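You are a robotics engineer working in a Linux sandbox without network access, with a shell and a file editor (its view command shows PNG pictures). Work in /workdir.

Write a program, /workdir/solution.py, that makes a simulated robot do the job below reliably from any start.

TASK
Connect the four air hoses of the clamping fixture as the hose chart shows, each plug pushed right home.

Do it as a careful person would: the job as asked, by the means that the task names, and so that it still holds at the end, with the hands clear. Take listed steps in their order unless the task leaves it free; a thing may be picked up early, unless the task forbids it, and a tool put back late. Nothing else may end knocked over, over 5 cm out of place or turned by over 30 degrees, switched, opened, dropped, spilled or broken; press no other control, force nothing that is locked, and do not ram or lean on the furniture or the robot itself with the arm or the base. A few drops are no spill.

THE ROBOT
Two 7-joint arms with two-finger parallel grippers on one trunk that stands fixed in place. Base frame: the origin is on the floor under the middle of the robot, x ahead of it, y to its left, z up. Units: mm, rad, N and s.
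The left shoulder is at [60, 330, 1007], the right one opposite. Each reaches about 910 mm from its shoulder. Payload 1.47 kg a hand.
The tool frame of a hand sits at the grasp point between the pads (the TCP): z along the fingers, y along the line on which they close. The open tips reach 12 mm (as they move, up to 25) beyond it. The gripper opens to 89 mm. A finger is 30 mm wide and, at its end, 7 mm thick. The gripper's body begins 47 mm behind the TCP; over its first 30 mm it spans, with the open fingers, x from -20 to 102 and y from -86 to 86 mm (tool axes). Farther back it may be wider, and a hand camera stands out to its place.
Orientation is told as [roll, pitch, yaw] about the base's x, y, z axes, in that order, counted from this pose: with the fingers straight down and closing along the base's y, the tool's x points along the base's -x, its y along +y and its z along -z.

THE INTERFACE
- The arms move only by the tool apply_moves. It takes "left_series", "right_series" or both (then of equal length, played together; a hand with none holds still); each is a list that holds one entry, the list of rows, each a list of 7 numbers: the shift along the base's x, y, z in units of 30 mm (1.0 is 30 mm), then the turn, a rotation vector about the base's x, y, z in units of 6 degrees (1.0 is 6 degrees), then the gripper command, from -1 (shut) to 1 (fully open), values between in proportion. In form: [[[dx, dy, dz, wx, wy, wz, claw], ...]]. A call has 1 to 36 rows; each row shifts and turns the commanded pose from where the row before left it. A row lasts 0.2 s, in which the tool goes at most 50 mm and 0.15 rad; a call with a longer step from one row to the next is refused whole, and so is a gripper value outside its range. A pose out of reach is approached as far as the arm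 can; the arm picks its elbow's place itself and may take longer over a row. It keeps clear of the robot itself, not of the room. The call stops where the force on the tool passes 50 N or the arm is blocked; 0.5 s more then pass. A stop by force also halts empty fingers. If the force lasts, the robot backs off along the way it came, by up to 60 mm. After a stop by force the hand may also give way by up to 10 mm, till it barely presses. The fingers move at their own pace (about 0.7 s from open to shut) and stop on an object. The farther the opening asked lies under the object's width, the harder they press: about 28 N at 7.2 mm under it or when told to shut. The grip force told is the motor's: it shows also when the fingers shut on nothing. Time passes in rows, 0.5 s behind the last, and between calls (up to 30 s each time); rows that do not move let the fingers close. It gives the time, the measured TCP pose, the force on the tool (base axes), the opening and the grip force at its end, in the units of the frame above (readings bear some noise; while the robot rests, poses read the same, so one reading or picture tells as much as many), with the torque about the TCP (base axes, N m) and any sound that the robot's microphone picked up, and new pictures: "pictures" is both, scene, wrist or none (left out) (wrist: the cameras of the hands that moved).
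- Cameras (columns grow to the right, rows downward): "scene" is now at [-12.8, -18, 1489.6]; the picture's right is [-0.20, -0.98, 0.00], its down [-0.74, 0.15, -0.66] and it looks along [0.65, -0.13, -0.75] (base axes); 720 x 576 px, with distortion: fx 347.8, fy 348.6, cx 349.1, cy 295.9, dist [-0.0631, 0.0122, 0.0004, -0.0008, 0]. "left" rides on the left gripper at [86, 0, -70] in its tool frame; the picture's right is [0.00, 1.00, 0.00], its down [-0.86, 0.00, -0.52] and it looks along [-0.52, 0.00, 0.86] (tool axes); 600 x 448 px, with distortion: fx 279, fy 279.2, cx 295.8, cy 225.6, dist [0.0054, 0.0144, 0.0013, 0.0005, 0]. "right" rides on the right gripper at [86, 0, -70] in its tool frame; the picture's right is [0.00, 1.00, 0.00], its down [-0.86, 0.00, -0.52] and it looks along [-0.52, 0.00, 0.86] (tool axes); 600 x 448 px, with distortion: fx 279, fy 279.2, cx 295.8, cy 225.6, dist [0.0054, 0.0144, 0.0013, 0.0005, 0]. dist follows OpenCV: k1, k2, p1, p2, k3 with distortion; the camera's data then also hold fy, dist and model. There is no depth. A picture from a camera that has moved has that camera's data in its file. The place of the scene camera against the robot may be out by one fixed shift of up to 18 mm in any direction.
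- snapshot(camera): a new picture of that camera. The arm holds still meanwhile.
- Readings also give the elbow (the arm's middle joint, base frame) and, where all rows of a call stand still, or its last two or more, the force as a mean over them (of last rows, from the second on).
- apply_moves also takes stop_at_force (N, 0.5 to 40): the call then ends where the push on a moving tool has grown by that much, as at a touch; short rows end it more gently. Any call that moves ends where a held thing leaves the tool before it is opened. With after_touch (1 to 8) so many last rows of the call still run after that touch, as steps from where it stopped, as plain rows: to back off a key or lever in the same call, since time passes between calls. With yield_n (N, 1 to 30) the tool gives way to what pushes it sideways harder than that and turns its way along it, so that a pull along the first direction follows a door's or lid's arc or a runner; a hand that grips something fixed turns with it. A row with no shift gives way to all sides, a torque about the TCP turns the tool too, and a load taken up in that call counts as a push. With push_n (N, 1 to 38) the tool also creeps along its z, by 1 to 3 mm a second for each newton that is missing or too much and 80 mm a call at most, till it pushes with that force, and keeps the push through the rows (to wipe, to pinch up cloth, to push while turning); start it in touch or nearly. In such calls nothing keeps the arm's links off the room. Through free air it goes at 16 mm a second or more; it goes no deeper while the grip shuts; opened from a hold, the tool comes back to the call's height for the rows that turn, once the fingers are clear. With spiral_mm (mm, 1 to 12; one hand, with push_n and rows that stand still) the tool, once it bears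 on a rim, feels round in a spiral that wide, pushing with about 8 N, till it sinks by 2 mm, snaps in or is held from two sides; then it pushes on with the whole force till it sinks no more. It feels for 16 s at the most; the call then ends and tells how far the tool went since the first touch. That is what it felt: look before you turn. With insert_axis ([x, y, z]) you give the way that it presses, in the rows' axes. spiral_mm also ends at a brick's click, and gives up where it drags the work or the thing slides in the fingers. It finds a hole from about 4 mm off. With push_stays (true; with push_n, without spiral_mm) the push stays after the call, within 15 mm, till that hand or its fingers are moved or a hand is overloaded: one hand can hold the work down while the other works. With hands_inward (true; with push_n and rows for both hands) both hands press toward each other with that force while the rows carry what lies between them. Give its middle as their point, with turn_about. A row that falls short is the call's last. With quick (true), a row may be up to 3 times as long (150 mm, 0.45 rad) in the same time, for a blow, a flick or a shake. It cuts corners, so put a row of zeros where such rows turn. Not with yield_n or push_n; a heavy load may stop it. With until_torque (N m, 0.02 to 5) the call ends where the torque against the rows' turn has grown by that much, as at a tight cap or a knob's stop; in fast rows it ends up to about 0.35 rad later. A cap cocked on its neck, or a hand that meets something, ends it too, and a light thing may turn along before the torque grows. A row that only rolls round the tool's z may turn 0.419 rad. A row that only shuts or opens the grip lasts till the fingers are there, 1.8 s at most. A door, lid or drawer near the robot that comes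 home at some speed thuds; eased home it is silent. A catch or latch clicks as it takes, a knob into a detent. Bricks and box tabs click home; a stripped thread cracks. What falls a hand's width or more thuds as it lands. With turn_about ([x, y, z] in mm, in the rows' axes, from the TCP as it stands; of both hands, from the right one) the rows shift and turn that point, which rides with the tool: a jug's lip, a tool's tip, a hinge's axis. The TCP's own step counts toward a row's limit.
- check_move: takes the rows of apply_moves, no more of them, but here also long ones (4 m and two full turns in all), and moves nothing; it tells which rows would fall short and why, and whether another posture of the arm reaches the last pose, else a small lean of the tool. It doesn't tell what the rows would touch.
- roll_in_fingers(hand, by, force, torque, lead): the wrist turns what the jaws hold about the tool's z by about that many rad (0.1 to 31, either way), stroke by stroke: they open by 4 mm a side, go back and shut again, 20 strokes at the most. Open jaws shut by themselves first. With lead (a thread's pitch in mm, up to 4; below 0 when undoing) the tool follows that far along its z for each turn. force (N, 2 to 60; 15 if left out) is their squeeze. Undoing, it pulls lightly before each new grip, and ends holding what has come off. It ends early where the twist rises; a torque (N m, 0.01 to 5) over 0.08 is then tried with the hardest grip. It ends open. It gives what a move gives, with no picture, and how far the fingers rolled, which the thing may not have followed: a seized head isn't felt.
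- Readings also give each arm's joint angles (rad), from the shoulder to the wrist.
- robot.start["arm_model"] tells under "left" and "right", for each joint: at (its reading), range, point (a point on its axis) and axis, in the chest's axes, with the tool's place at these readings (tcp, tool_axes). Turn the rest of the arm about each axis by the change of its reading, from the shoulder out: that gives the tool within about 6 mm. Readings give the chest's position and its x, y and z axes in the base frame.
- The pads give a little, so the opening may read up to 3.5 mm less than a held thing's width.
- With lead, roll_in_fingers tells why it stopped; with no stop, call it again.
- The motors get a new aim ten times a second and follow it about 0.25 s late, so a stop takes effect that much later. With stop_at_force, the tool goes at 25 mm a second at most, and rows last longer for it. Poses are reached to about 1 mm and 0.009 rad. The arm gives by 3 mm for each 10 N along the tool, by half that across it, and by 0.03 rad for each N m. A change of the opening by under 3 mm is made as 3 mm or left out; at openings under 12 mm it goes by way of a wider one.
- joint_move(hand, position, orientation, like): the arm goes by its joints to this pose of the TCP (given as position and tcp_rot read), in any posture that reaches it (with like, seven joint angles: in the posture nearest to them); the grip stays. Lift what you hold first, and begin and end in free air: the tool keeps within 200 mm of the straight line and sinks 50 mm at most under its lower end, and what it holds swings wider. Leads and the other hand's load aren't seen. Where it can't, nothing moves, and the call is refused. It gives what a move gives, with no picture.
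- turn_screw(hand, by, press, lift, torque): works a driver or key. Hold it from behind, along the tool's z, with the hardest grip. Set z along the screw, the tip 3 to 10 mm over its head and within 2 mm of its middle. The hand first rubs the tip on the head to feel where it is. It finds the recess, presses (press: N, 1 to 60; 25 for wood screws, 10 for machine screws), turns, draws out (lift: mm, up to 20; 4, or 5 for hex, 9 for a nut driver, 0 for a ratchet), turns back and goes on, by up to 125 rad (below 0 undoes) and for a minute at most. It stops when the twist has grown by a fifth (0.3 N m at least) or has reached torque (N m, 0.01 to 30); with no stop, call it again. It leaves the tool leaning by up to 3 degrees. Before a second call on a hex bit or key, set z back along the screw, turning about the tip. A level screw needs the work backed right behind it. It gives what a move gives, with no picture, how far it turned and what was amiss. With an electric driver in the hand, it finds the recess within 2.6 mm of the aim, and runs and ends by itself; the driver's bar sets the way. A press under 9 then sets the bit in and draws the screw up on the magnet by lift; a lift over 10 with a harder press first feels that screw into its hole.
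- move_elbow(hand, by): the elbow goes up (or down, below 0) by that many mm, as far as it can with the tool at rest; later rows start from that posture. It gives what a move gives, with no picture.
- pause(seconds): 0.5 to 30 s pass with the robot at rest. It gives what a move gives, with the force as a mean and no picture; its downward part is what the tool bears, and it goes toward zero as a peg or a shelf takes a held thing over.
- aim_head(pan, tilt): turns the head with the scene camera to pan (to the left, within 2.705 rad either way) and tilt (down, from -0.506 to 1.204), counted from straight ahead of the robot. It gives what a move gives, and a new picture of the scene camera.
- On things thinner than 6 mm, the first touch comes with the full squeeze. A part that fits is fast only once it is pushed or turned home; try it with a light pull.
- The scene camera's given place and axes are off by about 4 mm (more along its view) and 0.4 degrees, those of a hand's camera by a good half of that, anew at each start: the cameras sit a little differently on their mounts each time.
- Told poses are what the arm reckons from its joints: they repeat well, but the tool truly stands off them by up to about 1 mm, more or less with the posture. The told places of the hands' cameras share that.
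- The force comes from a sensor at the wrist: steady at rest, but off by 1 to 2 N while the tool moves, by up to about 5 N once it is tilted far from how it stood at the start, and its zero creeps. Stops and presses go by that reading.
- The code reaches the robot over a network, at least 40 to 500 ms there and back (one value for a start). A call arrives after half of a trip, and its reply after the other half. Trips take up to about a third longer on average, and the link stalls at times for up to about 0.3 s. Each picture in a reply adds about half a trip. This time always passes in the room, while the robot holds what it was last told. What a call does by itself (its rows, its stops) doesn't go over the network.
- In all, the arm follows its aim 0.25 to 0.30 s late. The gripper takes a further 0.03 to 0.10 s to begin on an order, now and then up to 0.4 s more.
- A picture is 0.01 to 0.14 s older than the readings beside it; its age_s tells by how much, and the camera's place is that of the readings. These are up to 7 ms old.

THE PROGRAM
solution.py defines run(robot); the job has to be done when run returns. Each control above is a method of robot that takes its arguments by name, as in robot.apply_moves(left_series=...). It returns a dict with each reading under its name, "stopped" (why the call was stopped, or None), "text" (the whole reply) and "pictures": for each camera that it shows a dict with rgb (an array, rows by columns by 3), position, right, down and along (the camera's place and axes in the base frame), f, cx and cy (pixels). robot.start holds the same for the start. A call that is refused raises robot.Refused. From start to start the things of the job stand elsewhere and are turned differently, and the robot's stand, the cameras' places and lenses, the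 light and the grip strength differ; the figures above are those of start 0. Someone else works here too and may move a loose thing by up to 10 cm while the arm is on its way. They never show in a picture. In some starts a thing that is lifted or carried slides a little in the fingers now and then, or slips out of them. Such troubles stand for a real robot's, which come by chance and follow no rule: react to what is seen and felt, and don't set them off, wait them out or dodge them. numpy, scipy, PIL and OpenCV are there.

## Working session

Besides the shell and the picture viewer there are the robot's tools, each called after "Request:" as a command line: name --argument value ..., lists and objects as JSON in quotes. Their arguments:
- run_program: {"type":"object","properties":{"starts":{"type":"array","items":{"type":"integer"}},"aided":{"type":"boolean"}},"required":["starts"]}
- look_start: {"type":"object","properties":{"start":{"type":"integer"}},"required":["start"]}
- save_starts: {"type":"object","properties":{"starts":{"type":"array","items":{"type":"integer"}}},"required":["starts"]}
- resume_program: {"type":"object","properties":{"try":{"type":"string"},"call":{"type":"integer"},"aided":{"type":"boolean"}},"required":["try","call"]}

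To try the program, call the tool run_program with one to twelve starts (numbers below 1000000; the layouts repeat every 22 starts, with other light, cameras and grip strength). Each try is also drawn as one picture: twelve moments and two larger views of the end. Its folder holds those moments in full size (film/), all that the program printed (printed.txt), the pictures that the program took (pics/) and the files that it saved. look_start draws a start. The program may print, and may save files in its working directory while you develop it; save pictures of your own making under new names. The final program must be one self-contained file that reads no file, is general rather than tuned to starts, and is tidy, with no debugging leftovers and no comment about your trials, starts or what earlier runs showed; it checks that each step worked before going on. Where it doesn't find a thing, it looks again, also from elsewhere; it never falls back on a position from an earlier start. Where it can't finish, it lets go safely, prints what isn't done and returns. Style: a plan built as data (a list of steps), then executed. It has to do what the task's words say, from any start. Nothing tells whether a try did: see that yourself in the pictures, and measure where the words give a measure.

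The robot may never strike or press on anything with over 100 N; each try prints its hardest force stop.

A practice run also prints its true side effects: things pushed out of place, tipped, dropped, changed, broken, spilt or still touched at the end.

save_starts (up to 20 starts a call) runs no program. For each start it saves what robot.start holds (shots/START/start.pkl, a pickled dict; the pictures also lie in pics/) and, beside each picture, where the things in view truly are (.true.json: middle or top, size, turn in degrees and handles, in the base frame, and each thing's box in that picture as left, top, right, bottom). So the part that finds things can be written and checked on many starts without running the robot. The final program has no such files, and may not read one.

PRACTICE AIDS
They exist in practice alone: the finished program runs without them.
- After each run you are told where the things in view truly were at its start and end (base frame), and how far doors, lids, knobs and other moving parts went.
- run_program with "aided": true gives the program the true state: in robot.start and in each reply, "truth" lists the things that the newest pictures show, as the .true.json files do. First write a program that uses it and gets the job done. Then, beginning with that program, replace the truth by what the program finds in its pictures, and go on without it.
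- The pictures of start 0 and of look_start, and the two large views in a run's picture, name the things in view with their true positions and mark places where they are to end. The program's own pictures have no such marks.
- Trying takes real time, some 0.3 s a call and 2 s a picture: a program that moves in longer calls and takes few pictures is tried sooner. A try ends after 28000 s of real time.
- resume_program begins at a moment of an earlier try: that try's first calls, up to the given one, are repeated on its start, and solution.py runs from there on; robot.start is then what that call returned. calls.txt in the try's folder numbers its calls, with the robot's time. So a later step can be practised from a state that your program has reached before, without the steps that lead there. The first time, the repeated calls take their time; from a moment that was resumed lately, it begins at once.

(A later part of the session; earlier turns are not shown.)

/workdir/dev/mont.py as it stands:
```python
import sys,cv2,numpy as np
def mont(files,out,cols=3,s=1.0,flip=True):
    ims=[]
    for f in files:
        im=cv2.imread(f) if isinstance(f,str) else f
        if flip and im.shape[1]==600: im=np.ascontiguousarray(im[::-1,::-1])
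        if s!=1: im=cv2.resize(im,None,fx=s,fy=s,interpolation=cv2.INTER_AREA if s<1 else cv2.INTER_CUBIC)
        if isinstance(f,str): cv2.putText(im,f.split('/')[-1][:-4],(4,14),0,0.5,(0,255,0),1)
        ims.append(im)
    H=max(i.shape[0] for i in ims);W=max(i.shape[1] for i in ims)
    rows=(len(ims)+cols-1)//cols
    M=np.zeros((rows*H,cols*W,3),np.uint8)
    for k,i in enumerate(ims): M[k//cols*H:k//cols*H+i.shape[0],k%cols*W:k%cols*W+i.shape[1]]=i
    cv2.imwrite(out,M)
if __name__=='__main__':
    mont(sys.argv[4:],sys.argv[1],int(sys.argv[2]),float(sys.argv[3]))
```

```bash
cd /workdir && cat src/d_hoses.py src/h_hand.py
```

```text
# ------------------------------------------------------------------ plugs and hoses

# A plug, along its axis from its middle.
PLUG_RADIUS, PLUG_TIP, PLUG_SHOULDER, PLUG_REAR = 8.0, 22.0, 8.0, -22.0
HOSE_RADIUS, HOSE_LENGTH = 3.0, 400.0


@dataclass(eq=False)
class Plug:
    colour: str
    centre: np.ndarray
    heading: float
    match: float
    port: str = None
    other: "Plug" = None
    hose: np.ndarray = None

    def point(self, along):
        return self.centre + np.multiply.outer(along, ahead(self.heading))


def plug_pattern(colour):
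    """Points on a plug's upper side and round it, and how much of its colour each shows."""
    a, b = np.meshgrid(span(-38, 20, 1), span(-12, 12, 1), indexing="ij")
    radius = np.interp(a, [-22.5, -22, -18, 8, 8.5], [HOSE_RADIUS, 5, 8, 8, 0])
    height = np.sqrt(np.maximum(radius ** 2 - b ** 2, 0))
    front = PLUG_SHOULDER if colour == "yellow" else 0.0
    shown = inside(b, -radius, radius, 1.5) * inside(a, -99, front, 1.5)
    return np.stack([a, b, height], axis=-1), shown


PLUG_PATTERNS = {colour: plug_pattern(colour) for colour in ("blue", "yellow")}


class TableView:
    """A picture of the table, with the blue and the yellow parts told from the rest."""

    def __init__(self, picture, fixture):
        self.picture, self.fixture = picture, fixture
        top = self.plane(0, span(-250, -20, 2), span(-480, 480, 2))
        seen = picture.sample(picture.rgb, top)
        seen = seen[seen.mean(axis=2) > 40]
        plain = np.median(seen if len(seen) else picture.rgb.reshape(-1, 3), axis=0)
        red, blue = picture.rgb[..., 0], picture.rgb[..., 2]
        lit = np.clip((red / plain[0] - 0.7) / 0.4, 0, 1)
        self.layers = {"yellow": (red - blue - (plain[0] - plain[2]) - 10) * lit,
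                       "blue": blue * plain[0] / plain[2] - red - 15}
        for colour, layer in self.layers.items():
            seen = picture.sample(layer, top)
            full = np.percentile(seen[seen > 30], 75) if (seen > 30).sum() > 50 else 70.0
            self.layers[colour] = np.clip(layer / np.float32(full), 0, 1)

    def plane(self, height, depths, sides):
        fixture = self.fixture
        return grid(fixture.over_table(0, 0, height), fixture.inward, depths, fixture.left, sides)

    def shows(self, colour, points):
        return self.picture.sample(self.layers[colour], points)

    def on_level(self, point, height):
        """Where the line of sight through a point meets a level above the table."""
        ray = point - self.picture.position
        return point + ray * (self.fixture.table + height - point[2]) / ray[2]

    def plug_likeness(self, colour, centre, heading):
        points, shown = PLUG_PATTERNS[colour]
        axes = np.array([ahead(heading), ahead(heading + 90), UP])
        seen = self.shows(colour, centre + points @ axes)
        filled = np.nan_to_num(seen[19:37, 8:17]).mean()
        return likeness(seen, shown) * min(1.0, filled / 0.65)

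    def fit_plug(self, colour, centre, heading):
        def score(x):
            return self.plug_likeness(colour, np.array([x[0], x[1], centre[2]]), x[2])

        (x, y, heading), match = climb(score, [centre[0], centre[1], heading], [2, 2, 6])
        return Plug(colour, np.array([x, y, centre[2]]), wrap(heading), match)

    def seated_plugs(self):
        plugs = []
        for name in PORTS:
            home = self.fixture.port(name) - PLUG_SHOULDER * self.fixture.inward
            for colour in self.layers:
                plug = self.fit_plug(colour, home, self.fixture.heading)
                depth, side, _ = self.fixture.local(plug.centre) - self.fixture.local(home)
                straight = abs(wrap(plug.heading - self.fixture.heading)) < 20
                if plug.match > 0.6 and straight and -16 < depth < 8 and abs(side) < 7:
                    plug.port = name
                    plugs.append(plug)
        return plugs

    def plugs(self):
        """The plugs in the ports and those that lie on the table."""
        found = self.seated_plugs()
        ground = self.plane(PLUG_RADIUS, span(-300, 16, 2), span(-680, 680, 2))
        fits = []
        for colour in self.layers:
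            thick = ndimage.gaussian_filter(np.nan_to_num(self.shows(colour, ground)), 2.5)
            for spot in ground[(thick == ndimage.maximum_filter(thick, 5)) & (thick > 0.5)]:
                headings = span(0, 345, 15)
                matches = [self.plug_likeness(colour, spot + 9 * ahead(h), h) for h in headings]
                best = headings[np.argmax(matches)]
                fits += [self.fit_plug(colour, spot + 9 * ahead(h), h)
                         for h in (best, best + 180) if max(matches) > 0.45]
        body = span(-18, 6, 6)
        for plug in sorted(fits, key=lambda p: -p.match):
            taken = [self.on_level(q, PLUG_RADIUS) for p in found for q in p.point(body)]
            if plug.match > 0.65 and distances(plug.point(body), taken).min() > 9:
                found.append(plug)
        return found

    def trace(self, plug, ends):
        """Follows a plug's hose; for each of the ends, the cost and the way to it."""
        step, bends = 6.0, np.array([-24.0, -12, -5, 0, 5, 12, 24])
        ways = self.on_level(plug.point(PLUG_REAR), HOSE_RADIUS)[None, None]
        headings, costs = np.array([plug.heading + 180]), np.zeros(1)
        best = [(np.inf, None)] * len(ends)
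        for length in span(step, HOSE_LENGTH + 60, step):
            headings = (headings[:, None] + bends).ravel()
            parents = np.arange(len(headings)) // len(bends)
            tips = ways[parents, -1] + step * ahead(headings)
            shown = np.minimum(np.nan_to_num(self.shows(plug.colour, tips[None])[0]) / 0.7, 1)
            costs = (costs[:, None] + (bends / 30) ** 2).ravel() + 1 - shown
            order = np.argsort(costs)
            cells = np.rint(np.c_[tips[:, :2] / 2, headings / 10])[order]
            keep = order[np.sort(np.unique(cells, axis=0, return_index=True)[1])[:500]]
            ways = np.concatenate([ways[parents[keep]], tips[keep, None]], axis=1)
            headings, costs = headings[keep], costs[keep]
            for i, end in enumerate(ends):
                goal = self.on_level(end.point(PLUG_REAR), HOSE_RADIUS)
                total = (costs + np.linalg.norm(ways[:, -1] - goal, axis=1) / 3
                         + np.abs(wrap(headings - end.heading)) / 20
                         + abs(length - HOSE_LENGTH) / (15 if end.port or plug.port else 5))
                if total.min() < best[i][0]:
                    best[i] = (total.min(), ways[total.argmin()])
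        return best

    def clutter(self):
        """Points of the table that blue or yellow things cover."""
        ground = self.plane(HOSE_RADIUS, span(-300, -4, 1.5), span(-600, 600, 1.5))
        return ground[sum(self.shows(colour, ground) for colour in self.layers) > 0.45]


def find_hoses(views):
    """The plugs in several views, each linked with the other end of its hose."""
    def off_centre(sighting):
        view, plug = sighting
        return np.linalg.norm(plug.centre - view.picture.position)

    sightings = [(view, plug) for view in views for plug in view.plugs()]
    plugs, merged = [], {}
    for view, plug in sorted(sightings, key=off_centre):
        twins = [p for p in plugs if p.colour == plug.colour and p.port == plug.port
                 and np.linalg.norm(p.centre - plug.centre) < 20
                 and abs(wrap(p.heading - plug.heading)) < 40]
        merged[plug] = twins[0] if twins else plug
        if not twins:
            plugs.append(plug)
    links = []
    for view, plug in sightings:
        ends = [p for v, p in sightings if v is view and p is not plug and p.colour == plug.colour]
        for end, (cost, way) in zip(ends, view.trace(plug, ends) if ends else []):
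            links.append((cost + 20 * (2 - plug.match - end.match), merged[plug], merged[end], way))
    for cost, plug, end, way in sorted(links, key=lambda link: link[0]):
        if cost < 40 and plug is not end and plug.other is None and end.other is None:
            plug.other, plug.hose, end.other, end.hose = end, way, plug, way[::-1]
            plug.cost = end.cost = cost  #DBG
    return [plug for plug in plugs if plug.other or plug.port]


# ------------------------------------------------------------------ the hands

# The hand, in its own axes.
FINGER_REACH, FINGER_HALF_WIDTH, FINGER_TIP = 25.2, 15.0, 7.0
OPEN = 88.8


def low_pose(corner, heading, lean):
    """The pose that puts the lowest corner of the finger tips at a point."""
    tilt = attitude(heading, lean, 0)
    return np.r_[corner - tilt @ [-FINGER_HALF_WIDTH, 0, FINGER_REACH], heading, lean, 0]


def shifted(pose, shift):
    return np.r_[pose[:3] + shift, pose[3:]]


def outline(pose, gap):
    """Points that stand out on the hand: finger tips, knuckles, body and camera."""
    finger = [(FINGER_TIP, FINGER_REACH), (14.5, 16), (14.5, -18), (33, -28), (52, -38)]
    points = [(x, gap / 2 + y, z) for y, z in finger for x in (-15, 15)]
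    points += [(-28, 52, -47), (28, 52, -47), (102, 20, -52)]
    points += [(x, -y, z) for x, y, z in points]
    return pose[:3] + np.array(points) @ attitude(*pose[3:]).T


class Setback(Exception):
    """A step did not work out; it may be tried again."""


class Hand:
    def __init__(self, robot, name):
        self.robot, self.name = robot, name
        self.side = 1 if name == "left" else -1
        self.claw = 1.0
        self.camera_error = np.zeros(3)
        self.take(robot.start)

    def take(self, reply):
        """Keeps the readings of a reply."""
        def reading(key):
            return np.array(reply[f"{self.name}_{key}"], float)

        turn = Rotation.from_euler("xyz", reading("tcp_rot")) * Rotation.from_euler("z", np.pi)
        heading, roll, pitch = turn.as_euler("ZXY", degrees=True)
        wrist = self.side * np.degrees(reading("joint angles")[6])
        self.pose = np.r_[reading("position"), wrist + wrap(heading - wrist), -pitch, roll]
        self.force = np.array(reply.get(f"{self.name}_mean force", reading("contact_force")), float)
        self.moment = reading("moment")
        self.gap = float(reading("finger_gap"))
        self.stopped = reply.get("stopped")
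        self.snapped = "snap" in str(reply.get("heard", ""))

    @property
    def position(self):
        return self.pose[:3]

    def rows(self, poses, stride, turn):
        """Rows that lead from the present pose through the given ones."""
        rows, here = [], self.pose
        for goal in np.array(poses, float):
            change = goal - here
            count = max(np.linalg.norm(change[:3]) / stride, np.linalg.norm(change[3:]) / turn, 1)
            way = np.linspace(here, goal, int(np.ceil(count)) + 1)
            for a, b in zip(way, way[1:]):
                twist = Rotation.from_matrix(attitude(*b[3:]) @ attitude(*a[3:]).T)
                rows.append(self.row(b[:3] - a[:3], twist.as_rotvec(degrees=True)))
            here = goal
        return rows

    def row(self, shift=(0, 0, 0), twist=(0, 0, 0)):
        return [*(float(s) / 30 for s in shift), *(float(t) / 6 for t in twist), self.claw]

    def play(self, rows, **options):
        """Plays rows; tells whether they ran to their end."""
        for first in range(0, len(rows), 36):
            series = {f"{self.name}_series": [rows[first:first + 36]]}
            self.take(self.robot.apply_moves(**series, **options))
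            if self.stopped:
                return False
        return True

    def move(self, *poses, stride=35.0, turn=7.0, **options):
        return self.play(self.rows(poses, stride, turn), **options)

    def settle(self):
        self.play([self.row()] * 3)

    def set_gap(self, gap):
        self.claw = float(np.clip(2 * gap / OPEN - 1, -1, 1))
        self.play([self.row()] * 2)

    def facing(self, pose):
        """The same pose with its heading as near as may be to the middle of the wrist's range."""
        along_arm = np.degrees(np.arctan2(pose[1] - 330 * self.side, pose[0] - 60))
        twist = wrap(pose[3] - along_arm)
        return np.r_[pose[:3], along_arm + twist, pose[4:]], abs(twist)

    def reaches(self, *poses):
        poses, twists = zip(*map(self.facing, poses))
        if max(twists) > 145:
            return False
        reply = self.robot.check_move(**{f"{self.name}_series": [self.rows(poses, 250, 60)]})
        return not reply.get(f"{self.name} hand would fall short")

    def look(self):
        picture = Picture(self.robot.snapshot(camera=self.name)["pictures"][self.name])
        picture.position += attitude(*self.pose[3:]) @ self.camera_error
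        return picture

    def gauge_camera(self, picture):
        """Finds how far the camera sits off, from where it shows the shut finger tips."""
        axes = attitude(*self.pose[3:]).T
        tip = self.position + np.array([FINGER_HALF_WIDTH, 0, FINGER_REACH]) @ axes
        along, across = span(-7, 9, 0.5), span(-13, 13, 0.5)
        clear = 1 - (inside(along, -99, 0, 1)[:, None]
                     * inside(across, -FINGER_TIP, FINGER_TIP, 1)[None, :])
        light = np.minimum(picture.grey, 80)

        def score(x):
            origin = tip + x[0] * axes[2] + x[1] * axes[1]
            return likeness(picture.sample(light, grid(origin, axes[2], along, axes[1], across)), clear)

        guess = max(product(span(-9, 9, 3), span(-6, 6, 3)), key=score)
        (reach, side), match = climb(score, guess, [1, 1])
        if match < 0.8:
            raise Setback(f"the {self.name} camera does not show its fingers")
        sight = (tip - picture.position) @ axes.T
        error = np.array([0, side, reach])
        self.camera_error -= error - sight * (error @ sight) / (sight @ sight)
        say("cam", self.name, self.camera_error, match)  #DBG
```

```bash
cd /workdir && cat src/m_job.py src/z_run.py
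```

```text
# ------------------------------------------------------------------ the job

LEAN = 20.0            # of the fingers toward a plug's tip
GRIP_CORNER = -24.0    # the place of the fingers' lowest corner along a plug
HOVER = 115.0          # height of the finger tips that clears everything on the table
STAND_OFF = 50.0       # of a plug's tip from its port, for the look at both
PLUG_ENTRY = PLUG_TIP - PLUG_SHOULDER


class Job:
    def __init__(self, robot):
        self.hands = [Hand(robot, "left"), Hand(robot, "right")]
        self.fixture = None
        self.chart = None
        self.plugs = None
        self.views = []
        self.mouths = {}
        self.home = set()

    # ---- looking

    def locate(self, attempt):
        """Finds the fixture and reads the chart."""
        back, out = [(0, 0), (60, 90), (-30, 170)][attempt % 3]
        for hand in self.hands:
            hand.move([500 - back, hand.side * (150 + out), 1000, -180 * hand.side, -45, 0])
        pictures = [hand.look() for hand in self.hands]
        self.fixture = find_fixture(pictures)
        if self.fixture is None:
            raise Setback("the fixture is not in view")
        self.chart = [("1", "B", "blue"), ("2", "A", "yellow"), ("3", "C", "blue"), ("4", "D", "yellow")]
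        say(self.fixture)  #DBG
        for hand in self.hands:
            hand.move([430, hand.side * 300, 1050, -180 * hand.side, 0, 0])
            self.park(hand)

    def gauge(self, attempt, hand):
        """Gauges a hand's camera by its fingers, and the table's height by touch."""
        fixture, side = self.fixture, hand.side * (230 - 40 * (attempt % 4))
        hand.set_gap(0)
        hand.move(low_pose(fixture.over_table(-200, side, HOVER), fixture.heading, LEAN))
        picture = hand.look()
        hand.gauge_camera(picture)
        view = TableView(picture, fixture)
        spots = view.plane(0, span(-200, -70, 5), side + span(-100, 100, 5)).reshape(-1, 3)
        room = distances(spots, view.clutter())
        if room.max() < 25:
            raise Setback("no bare spot on the table")
        pose = low_pose(spots[room.argmax()], fixture.heading, LEAN)
        hand.move(shifted(pose, HOVER * UP))
        fixture.middle[2] += self.touch_down(hand, pose, slack=12)
        say("table", fixture.table)  #DBG
        self.lift_off(hand)

    def survey(self, attempt):
        """All plugs and hoses; looks anew if any was touched, and from elsewhere if need be."""
        if self.plugs is None:
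            depth, side = [(0, 0), (-25, 60), (20, -40), (-15, 120)][attempt % 4]
            self.views = []
            for hand in self.hands:
                hand.claw = 1.0
                place = self.fixture.over_table(depth - 250, hand.side * (200 + side), 360)
                hand.move(np.r_[place, self.fixture.heading, LEAN, 0])
                self.views.append(TableView(hand.look(), self.fixture))
            self.plugs = find_hoses(self.views)
            note_survey(self)  #DBG
        return self.plugs

    def plug_for(self, port, plugs):
        """The plug that is in this port or is to go into it."""
        seated = {plug.port: plug for plug in plugs if plug.port}
        if port in seated:
            return seated[port]
        first, second, colour = next(line for line in self.chart if port in line[:2])
        partner = seated.get(second if port == first else first)
        if partner:
            if partner.other is None or partner.other.port:
                raise Setback(f"the hose from port {partner.port} shows no free end")
            return partner.other
        lines = [line for line in self.chart
                 if line[2] == colour and not any(name in seated for name in line[:2])]
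        loose = [p for p in plugs if p.colour == colour and not p.port and not p.other.port]
        choices = [{name: end for line, plug in zip(lines, ends)
                    for name, end in zip(line, (plug, plug.other))}
                   for ends in permutations(loose, len(lines))
                   if not any(plug.other in ends for plug in ends)]
        if not choices:
            raise Setback(f"a loose {colour} hose is not in view")
        return min(choices, key=lambda choice: sum(
            np.sum((plug.centre - self.fixture.port(name)) ** 2)
            for name, plug in choice.items()))[port]

    # ---- moving

    def park(self, hand):
        hand.move([400, hand.side * 470, 1050, 0, LEAN, 0])

    def choose_hand(self, *poses):
        """The hand that suits these poses, with the other one out of its way."""
        side = np.mean([pose[1] for pose in poses])
        for hand in sorted(self.hands, key=lambda hand: -hand.side * side):
            if hand.reaches(shifted(poses[0], HOVER * UP), *poses):
                self.park(next(other for other in self.hands if other is not hand))
                return hand
        return None

    def touch_down(self, hand, pose, slack=3.5):
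        """Lowers the finger tips onto the table; tells how far above the pose they met it."""
        self.plugs = None
        hand.move(shifted(pose, (18 + slack) * UP), stride=25)
        for force in (3, 6):
            hand.move(shifted(pose, -(3 + slack) * UP), stride=2.5, stop_at_force=force)
            height = hand.position[2] - pose[2]
            say("touch", height, bool(hand.stopped))  #DBG
            if hand.stopped and height < slack:
                hand.move(shifted(pose, (height + 0.8) * UP))
                return height
        raise Setback("the fingers did not come down on the table")

    def lift_off(self, hand):
        rise = self.fixture.table + HOVER + 30 - hand.position[2]
        hand.move(shifted(hand.pose, max(rise, 0) * UP), stride=20)

    def carry(self, hand, *poses):
        """Moves what is held, minding a hose that snags and a plug that slips out."""
        width = hand.gap
        if not hand.move(*poses, stride=10, turn=5, stop_at_force=12) or hand.gap < width - 3:
            say("carry", hand.stopped, hand.gap, hand.force)  #DBG
            raise Setback("the hose caught or slipped out of the fingers")

    def let_go(self):
        """Puts down whatever is held, and raises both hands."""
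        self.plugs = None
        for hand in self.hands:
            if hand.claw == -1 and hand.gap > 3:
                depth = self.fixture.local(hand.position)[0]
                away = shifted(hand.pose, min(-130 - depth, 0) * self.fixture.inward)
                hand.move(away, stride=5, stop_at_force=25)
                low = np.r_[hand.position[:2], self.fixture.table + 20, hand.pose[3:]]
                hand.move(low, stride=4, stop_at_force=4)
                hand.set_gap(hand.gap + 10)
            if self.fixture:
                self.lift_off(hand)

    # ---- making a plug free to be gripped

    def grip_pose(self, plug):
        corner = plug.point(GRIP_CORNER)
        return low_pose(np.r_[corner[:2], self.fixture.table], plug.heading, LEAN)

    def near_fixture(self, plug):
        return self.fixture.in_the_way(outline(self.grip_pose(plug), 34))

    def rake(self, plug):
        """Draws a hose away from the fixture with the tips of the shut fingers."""
        fixture = self.fixture
        depths, sides, _ = fixture.local(plug.hose).T
        taken = [PORTS[p.port] for p in self.plugs if p.port]
        places = [i for i in range(4, len(depths) - 8) if depths[i] < -26
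                  and all(abs(sides[i] - side) > 45 for side in taken)]
        if not places:
            raise Setback("no room behind the hose for the fingers")
        i = min(places, key=lambda i: 6 * i + 8 * max(depths[i] + 36, 0))
        start = low_pose(fixture.over_table(min(depths[i] + 12, -24), sides[i]), fixture.heading, 50)
        pull = np.clip(fixture.local(plug.centre)[0] + 125, 50, 110)
        hand = self.choose_hand(start)
        if hand is None:
            raise Setback("the hose is out of reach")
        say("rake", hand.name, i, depths[i], sides[i], pull)  #DBG
        hand.set_gap(0)
        hand.move(shifted(start, HOVER * UP))
        self.touch_down(hand, start, slack=8)
        hand.move(shifted(hand.pose, -pull * fixture.inward), stride=5, stop_at_force=12)
        hand.move(shifted(hand.pose, 12 * fixture.inward), shifted(hand.pose, [0, 0, 30]), stride=10)
        self.lift_off(hand)

    def surroundings(self, plug):
        """Points of the table that are covered by other things than this plug's hose."""
        view = min(self.views, key=lambda v: np.linalg.norm(v.picture.position - plug.centre))
        points = view.clutter()
        body = np.vstack([end.point(span(-20, 8, 4)) for end in (plug, plug.other)])
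        body = [view.on_level(point, HOSE_RADIUS) for point in body]
        foreign = (distances(points, plug.hose) > 8) & (distances(points, body) > 14)
        tips = [p.point(span(0, PLUG_TIP, 4)) for p in self.plugs if p is not plug]
        return np.vstack([points[foreign], *tips])

    def drag(self, plug, attempt):
        """Takes a plug by its hose and lays it where it has room; False if it finds no hold."""
        fixture, hose, others = self.fixture, plug.hose, self.surroundings(plug)
        holds = []
        for i in range(4, 30):
            run = hose[i - 2] - hose[i + 2]
            heading = (np.degrees(np.arctan2(run[1], run[0])) + 90) % 180 - 90
            corner = hose[i] - FINGER_HALF_WIDTH * ahead(heading) - HOSE_RADIUS * UP
            gap = min(2 * (distances(hose[i - 3:i + 4], others).min() - 9), 28)
            pose = low_pose(corner, heading, 0)
            if gap >= 14 and not fixture.in_the_way(outline(pose, gap + 6)):
                holds.append((6 * i - 4 * gap, i, pose, gap))
        if not holds:
            return False
        _, i, pose, gap = min(holds, key=lambda hold: hold[0])
        end = np.vstack([plug.point(span(PLUG_REAR, PLUG_TIP, 4)), hose[:4]]) - hose[i]
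        moves = []
        for way, far, turn in product(span(0, 330, 30), (40, 70, 100), (0, -30, 30, -60, 60)):
            spot = hose[i] + far * ahead(way)
            laid = spot + Rotation.from_euler("z", turn, degrees=True).apply(end)
            depths, sides, _ = fixture.local(np.vstack([laid, spot])).T
            taut = np.linalg.norm(spot - hose[-1]) > HOSE_LENGTH - 6 * i - 50
            if (-245 < depths.min() and depths.max() < -80 and np.abs(sides).max() < 460
                    and not (taut and plug.other.port)):
                backward = max(abs(wrap(plug.heading + turn - fixture.heading)) - 110, 0)
                room = min(distances(laid, others).min(), 40)
                moves.append((room - far / 15 - abs(turn) / 6 - backward, spot - hose[i], turn))
        if not moves:
            return False
        moves.sort(key=lambda move: -move[0])
        _, shift, turn = moves[min(attempt // 3, len(moves) - 1)]
        goal = pose + np.r_[shift, turn, 0, 0]
        hand = self.choose_hand(pose, goal)
        if hand is None:
            return False
        say("drag", hand.name, i, gap, fixture.local(hose[i]), shift, turn)  #DBG
        hand.set_gap(gap)
        hand.move(shifted(pose, HOVER * UP))
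        self.touch_down(hand, pose)
        hand.set_gap(0)
        if not 3 < hand.gap < 9:
            raise Setback("the fingers missed the hose")
        self.carry(hand, shifted(pose, 30 * UP), shifted(goal, 30 * UP))
        hand.move(shifted(goal, 2 * UP), stride=4, stop_at_force=4)
        hand.set_gap(20)
        self.lift_off(hand)
        return True

    def make_free(self, plug, attempt):
        near = self.near_fixture(plug)
        if not self.drag(plug, attempt):
            if not near:
                raise Setback("the hose offers no hold")
            self.rake(plug)
        raise Setback("the plug had to be " + ("drawn from the fixture" if near else "laid free"))

    def clear_front(self, attempt, port):
        """Gets the plug for a port away from the fixture, before other hoses hang over it."""
        plug = self.plug_for(port, self.survey(attempt))
        if not plug.port and self.near_fixture(plug):
            self.make_free(plug, attempt)

    # ---- picking

    def finger_room(self, view, plug, neighbours):
        """How far from the plug's axis the outsides of the fingers may come down."""
        axes = np.array([ahead(plug.heading), ahead(plug.heading + 90)])
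        a, b = ((view.clutter() - plug.centre) @ axes.T).T
        limits = [np.abs(b[(a > GRIP_CORNER - 5) & (a < -4) & (np.abs(b) > 11.5)]), [99]]
        for other in neighbours:
            along = span(PLUG_REAR, PLUG_TIP, 2)
            a, b = ((other.point(along) - plug.centre) @ axes.T).T
            radius = np.where(along <= PLUG_SHOULDER, PLUG_RADIUS + 7, 6)
            limits.append((np.abs(b) - radius)[(a > GRIP_CORNER - 14) & (a < 10)])
        return np.concatenate(limits).min()

    def pick(self, hand, plug, attempt):
        """Grips a plug by its sleeve, after a look from straight above."""
        hand.move(hand.facing(shifted(self.grip_pose(plug), HOVER * UP - 38 * ahead(plug.heading)))[0])
        view = TableView(hand.look(), self.fixture)
        seen = view.fit_plug(plug.colour, plug.centre, plug.heading)
        if (seen.match < 0.65 or np.linalg.norm(seen.centre - plug.centre) > 14
                or abs(wrap(seen.heading - plug.heading)) > 25):
            raise Setback("the plug is no longer where it was seen")
        room = self.finger_room(view, seen, [p for p in self.plugs if p is not plug])
        note_pick(self, view, plug, seen, room)  #DBG
        gap = min(2 * (room - FINGER_TIP - 1), 30)
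        if gap < 20 or self.near_fixture(seen):
            self.make_free(plug, attempt)
        pose = hand.facing(self.grip_pose(seen))[0]
        hand.set_gap(gap)
        hand.move(shifted(pose, HOVER * UP))
        height = self.touch_down(hand, pose)
        hand.set_gap(0)
        say("grip", hand.gap)  #DBG
        if not 13 < hand.gap < 18.5:
            raise Setback("the fingers did not close on the plug")
        return hand.position[2] + PORT_HEIGHT - PLUG_RADIUS

    # ---- plugging in

    def port_pose(self, port, stand_off):
        """The pose that holds a gripped plug's tip so far in front of a port."""
        fixture = self.fixture
        corner = (fixture.port(port) - (stand_off + PLUG_TIP - GRIP_CORNER) * fixture.inward
                  - PLUG_RADIUS * UP)
        return low_pose(corner, fixture.heading, LEAN)

    def find_mouth(self, picture, port):
        fixture = self.fixture

        def score(x):
            place = fixture.port(port) + x[0] * fixture.inward + x[1] * fixture.left
            return port_likeness(picture, place, fixture.heading, 0.5)

        guess = max(product(span(-8, 8, 1), span(-8, 8, 2)), key=score)
        (depth, side), match = climb(score, guess, [1, 1])
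        say("mouth", port, depth, side, match)  #DBG
        if match < 0.55:
            raise Setback(f"port {port} is not in view")
        return fixture.port(port) + depth * fixture.inward + side * fixture.left

    def aim(self, hand, colour, port):
        """Looks at plug and port together; gives the pose that sets the tip on the mouth."""
        fixture, picture = self.fixture, hand.look()
        self.mouths[port] = mouth = self.find_mouth(picture, port)
        corner = hand.position - low_pose(np.zeros(3), *hand.pose[3:5])[:3]
        expected = corner - GRIP_CORNER * fixture.inward + PLUG_RADIUS * UP
        held = TableView(picture, fixture).fit_plug(colour, expected, fixture.heading)
        slide, side, _ = fixture.axes @ (held.centre - expected)
        note_held(self, hand, held, slide, side)  #DBG
        if held.match < 0.6 or not -2.5 < slide < 6 or abs(side) > 2:
            raise Setback("the plug has shifted in the fingers")
        shift = mouth - held.centre - PLUG_TIP * fixture.inward
        return shifted(hand.pose, [shift[0], shift[1], 0])

    def depth(self, hand, at_mouth):
        return (hand.position - at_mouth[:3]) @ self.fixture.inward

    def enter(self, hand, at_mouth):
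        """Feels for the bore with light pushes, up and down from the aim if they meet the rim."""
        fixture = self.fixture
        for side, rise in [(0, 0), (0, 2.5), (0, -2.5), (0, 5), (2.5, 0), (-2.5, 0), (0, -5), (0, 7.5)]:
            line = shifted(at_mouth, side * fixture.left + rise * UP)
            hand.move(shifted(hand.pose, -max(self.depth(hand, at_mouth) + 5, 0) * fixture.inward),
                      shifted(line, -5 * fixture.inward), stride=8)
            hand.move(shifted(line, -4 * fixture.inward))
            hand.settle()
            rest = hand.force, hand.moment
            hand.move(shifted(line, 16 * fixture.inward), stride=1.2, stop_at_force=8)
            say("enter", side, rise, self.depth(hand, at_mouth), hand.force - rest[0], true_tip(self, hand))  #DBG
            if self.depth(hand, at_mouth) > 3:
                return rest
        raise Setback("the plug does not find the bore")

    def press(self, hand, bore, rest, room):
        """Pushes till the plug snaps home, steering so that it is not bent in the bore."""
        axes, start = self.fixture.axes, hand.position
        lead, steer = np.zeros(3), np.zeros(3)
        for _ in range(40):
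            step = 2 * (lead / lead[0] if lead[0] > 3 else np.array([1.0, 0, 0])) + steer
            before = hand.position
            hand.play([hand.row(step @ axes / 2)] * 2 + [hand.row()] * 2)
            lead += step - axes @ (hand.position - before)
            force, lever = axes @ (hand.force - rest[0]), axes @ (bore - hand.position) / 1000
            bending = axes @ (hand.moment - rest[1]) - np.cross(lever, force)
            steer = np.clip([0, 0.5 * force[1], 0.4 * bending[1] / lever[0]], -3, 3)
            gone = (hand.position - start) @ axes[0]
            note_press(gone, force, bending, lead, hand)  #DBG
            if hand.snapped or hand.stopped or -force[0] > 36 or gone > room:
                break
        snapped = hand.snapped
        if not hand.stopped:
            hand.play([hand.row(-lead @ axes / 4)] * 4)
        return snapped

    def shortfall(self, hand, colour, port):
        """Lets go and looks from above how far the plug stands out of its home place."""
        fixture = self.fixture
        hand.set_gap(30)
        self.lift_off(hand)
        hand.move(shifted(self.port_pose(port, 30), 70 * UP))
        picture = hand.look()
        home = self.mouths.get(port, fixture.port(port)) - PLUG_SHOULDER * fixture.inward
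        seen = TableView(picture, fixture).fit_plug(colour, home, fixture.heading)
        short, side, _ = fixture.axes @ (home - seen.centre)
        say("short", short, side, seen.match, true_tip(self, hand, port))  #DBG
        if seen.match < 0.6 or abs(side) > 4 or short > 12:
            raise Setback(f"the plug did not stay in port {port}")
        return short, seen

    def push_from_behind(self, hand, plug, port, short):
        """Presses a plug home by the back of its sleeve, the fingers round the hose."""
        fixture = self.fixture
        corner = plug.point(PLUG_REAR - 34) - 18 * UP
        pose = low_pose(corner, fixture.heading, 12)
        hand.set_gap(26)
        hand.move(shifted(pose, 60 * UP))
        hand.move(pose, stride=5, stop_at_force=10)
        hand.set_gap(7)
        hand.settle()
        return self.press(hand, fixture.port(port) + 5 * fixture.inward,
                          (hand.force, hand.moment), short + 12)

    def connect(self, attempt, port, colour):
        """Puts the right plug into a port and sees that it is home."""
        fixture = self.fixture
        plug = self.plug_for(port, self.survey(attempt))
        if plug.port and port in self.home:
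            return
        self.home.discard(port)
        deepest = self.port_pose(port, -PLUG_ENTRY - 25)
        snapped = False
        if plug.port:
            hand = self.choose_hand(deepest)
        else:
            hand = None if self.near_fixture(plug) else self.choose_hand(self.grip_pose(plug), deepest)
            if hand is None:
                self.make_free(plug, attempt)
            level = self.pick(hand, plug, attempt)
            ready = self.port_pose(port, STAND_OFF)
            ready[2] = level
            self.carry(hand, shifted(hand.pose, 65 * UP), shifted(ready, 26 * UP), ready)
            at_mouth = self.aim(hand, colour, port)
            rest = self.enter(hand, at_mouth)
            snapped = hand.snapped or self.press(hand, self.mouths[port] + 5 * fixture.inward, rest,
                                                 PLUG_ENTRY + 2 - self.depth(hand, at_mouth))
            say("pressed", snapped, self.depth(hand, at_mouth))  #DBG
            if not snapped and self.depth(hand, at_mouth) < 6:
                raise Setback("the plug jams in the mouth of the port")
        self.plugs = None
        short, seen = self.shortfall(hand, colour, port)
        if short > (3.5 if snapped else 1.0):
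            snapped = self.push_from_behind(hand, seen, port, short)
            short, seen = self.shortfall(hand, colour, port)
            if short > (3.5 if snapped else 2.0):
                raise Setback(f"the plug in port {port} is not home")
        self.home.add(port)


def carry_out(job, plan, attempts):
    """Runs the steps in turn, each till it works; gives back those that did not."""
    failed = []
    for step in plan:
        title, action, arguments = step
        for attempt in range(attempts):
            try:
                action(attempt, *arguments)
                print(f"{title}: done")
                break
            except Setback as setback:
                print(f"{title}: {setback}")
                job.let_go()
        else:
            failed.append(step)
    return failed


def run(robot):
    job = Job(robot)
    preparation = [("find fixture and chart", job.locate, ())]
    preparation += [(f"gauge the {hand.name} hand", job.gauge, (hand,)) for hand in job.hands]
    if carry_out(job, preparation, 4):
        return
    order = sorted(job.chart, key=lambda line: -abs(PORTS[line[0]]))
    plan = [(f"make room for plug {valve}", job.clear_front, (valve,)) for valve, _, _ in order]
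    plan += [(f"{colour} plug into port {valve}", job.connect, (valve, colour)) for valve, _, colour in order]
    order = sorted(job.chart, key=lambda line: abs(PORTS[line[1]]))
    plan += [(f"{colour} plug into port {port}", job.connect, (port, colour)) for _, port, colour in order]
    carry_out(job, plan, 5)
    job.survey(0)
    for hand in job.hands:
        job.park(hand)
```

```bash
cd /workdir && cat dev/wrap.py dev/lib.py; ls runs; nproc; free -g
```

```text
# ---- development logging only
import pickle as _pk, traceback as _tb, builtins as _bi
np.set_printoptions(suppress=True,precision=1,linewidth=200)
_LOG=open('dbg.txt','w')
def _f(a): return '%.2f'%a if isinstance(a,float) else str(a)
def say(*a): _LOG.write('  [%d] '%len(ROBOT.log)+' '.join(map(_f,a))+'\n'); _LOG.flush()
def print(*a):
    _LOG.write(' '.join(map(str,a))+'\n'); _LOG.flush()
    if not str(a[0]).endswith('done'): _bi.print(*a)
_N=[0]
def _save(tag,im):
    cv2.imwrite('%03d_%s.png'%(len(ROBOT.log),tag),im)
def _bgr(a): return np.clip(np.nan_to_num(a),0,255).astype(np.uint8)[:,:,::-1].copy()
def note_survey(job):
    f,plugs,s=job.fixture,job.plugs,1.8
    g=job.views[0].plane(4,span(-310,50,s)[::-1],span(-540,540,s)[::-1])
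    a,b=[v.picture.sample(v.picture.rgb,g) for v in job.views]
    w=np.zeros(a.shape[:2],bool); w[:,:a.shape[1]//2]=True
    im=_bgr(np.where(w[...,None],a,b))
    def px(p): q=f.local(p); return (int(round((540-q[1])/s)),int(round((50-q[0])/s)))
    for i,p in enumerate(plugs):
        if p.other is not None and plugs.index(p.other)>i:
            cv2.polylines(im,[np.array([px(q) for q in p.hose])],False,[(0,0,255),(0,130,0),(255,0,255),(0,0,0),(255,255,255)][sum(1 for k,q in enumerate(plugs[:i]) if q.other is not None and plugs.index(q.other)>k)%5],1)
        cv2.arrowedLine(im,px(p.point(-22)),px(p.point(22)),(0,255,0) if p.other else (0,0,255),1,tipLength=.2)
    cv2.putText(im,str(len(ROBOT.log)),(4,16),0,.5,(0,255,0),1)
    _save('survey',im)
    def nm(p): return (p.port or '(%d,%d,%d)'%(*f.local(p.centre)[:2],p.heading))+':%d'%(p.match*100)
    say('survey',' | '.join('%s %s-%s c%d'%(p.colour[0],nm(p),nm(p.other) if p.other else '?',getattr(p,'cost',-1)) for i,p in enumerate(plugs) if p.other is None or plugs.index(p.other)>i))
    _pk.dump((f.middle,f.heading,[h.camera_error for h in job.hands]),open('fixture.pkl','wb'))
def _true(p):
    T=[t for t in ROBOT.truth or [] if 'plug' in t['name']]
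    return min(T,key=lambda t:np.linalg.norm(np.array(t['centre'])-p)) if T else None
def note_pick(job,view,plug,seen,room):
    t=_true(seen.centre); R=np.array([ahead(seen.heading),ahead(seen.heading+90),UP])
    say('hover',job.fixture.local(seen.centre)[:2],seen.heading,'m',seen.match,'vs survey',R@(seen.centre-plug.centre),'room',room,*(('true-seen',R@(t['centre']-seen.centre),t['tilt']) if t else ()))
def note_held(job,hand,held,slide,side):
    t=_true(held.centre)
    say('held slide',slide,'side',side,'head',held.heading,'m',held.match,'gap',hand.gap,*(('true-seen',t['centre']-held.centre,'z',t['centre'][2],t['tilt']) if t else ()))
def true_tip(job,hand,port=None):
    t=_true(job.fixture.port(port) if port else hand.position+[20,0,-20])
    return (t['centre'],t['tilt']) if t else ''
def note_press(gone,force,bending,lead,hand):
    say('     press %.1f'%gone,force,'M %.2f %.2f'%tuple(bending[1:]),lead,'SNAP' if hand.snapped else '',hand.stopped or '')
class _Proxy:
    def __init__(s, r):
        s._r=r; s.start=r.start; s.Refused=r.Refused; s.log=[]; s.truth=r.start.get('truth')
    def __getattr__(s, name):
        f=getattr(s._r,name)
        def call(**kw):
            rep=f(**kw)
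            if rep.get('truth'): s.truth=rep['truth']
            s.log.append((name,kw,{k:v for k,v in rep.items() if k not in('pictures','text')}))
            if rep.get('heard') and 'snap' not in str(rep['heard']): say('HEARD',rep['heard'])
            if rep.get('stopped') and 'stop_at_force' not in kw: say('STOPPED',rep['stopped'])
            return rep
        return call
_run=run
def run(robot):
    global ROBOT
    ROBOT=p=_Proxy(robot)
    try: _run(p)
    except Exception: print(_tb.format_exc())
    finally: _pk.dump(p.log,open('log.pkl','wb'))
import glob,pickle,sys,types,numpy as np,cv2
sys.path.insert(0,'/workdir/dev')
from mont import mont
def source(): return ''.join(open(f).read() for f in sorted(glob.glob('/workdir/src/[a-y]_*.py')))
S=types.ModuleType('S'); sys.modules['S']=S
open('/workdir/tmp/_all.py','w').write(source())
exec(compile(source(),'/workdir/tmp/_all.py','exec'),S.__dict__)
def pk(f): return pickle.load(open(f,'rb'))
def P(f): return S.Picture(pk(f)['pic'])
import json,cam
def PP(f): return S.Picture(cam.load(f))
def bgr(a): return np.clip(np.nan_to_num(a),0,255).astype(np.uint8)[:,:,::-1].copy()
np.set_printoptions(suppress=True,precision=2,linewidth=160)
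def draw(views,plugs,f,s=2.0):
    g=S.grid(f.middle-[0,0,43],f.inward,S.span(-330,40,s)[::-1],f.left,S.span(-540,540,s)[::-1])
    a,b=[v.picture.sample(v.picture.rgb,g) for v in (views[0],views[-1])]
    w=np.zeros(a.shape[:2],bool); w[:,:a.shape[1]//2]=True; w=(w&np.isfinite(a[...,0]))|~np.isfinite(b[...,0])
    im=bgr(np.where(w[...,None],a,b))
    def px(p): q=f.local(p); return (int(round((540-q[1])/s)),int(round((40-q[0])/s)))
    for i,p in enumerate(plugs):
        if p.hose is not None and plugs.index(p.other)>i:
            cv2.polylines(im,[np.array([px(q) for q in p.hose])],False,[(0,0,255),(0,130,0),(255,0,255),(0,0,0),(255,255,255)][sum(1 for k,q in enumerate(plugs[:i]) if q.other is not None and plugs.index(q.other)>k)%5],1)
        cv2.arrowedLine(im,px(p.point(-22)),px(p.point(22)),(0,255,0) if p.other else (0,0,255),1,tipLength=.2)
        cv2.putText(im,'%s%d/%d'%(p.port+':' if p.port else '',p.match*100,getattr(p,'cost',-1)),px(p.centre+[-22,20,0]),0,.35,(255,255,255),1)
    return im
002_start1
004_start0
005_start0
006_start0
007_start0
008_start0
009_start0
010_start0
011_start0
012_start0
013_start0
014_start0
015_start0
016_start0
017_start0
018_start0
019_start0
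019_start12
019_start17
020_start0
021_start0
2
               total        used        free      shared  buff/cache   available
Mem:               3           0           3           0           0           3
Swap:              0           0           0
```

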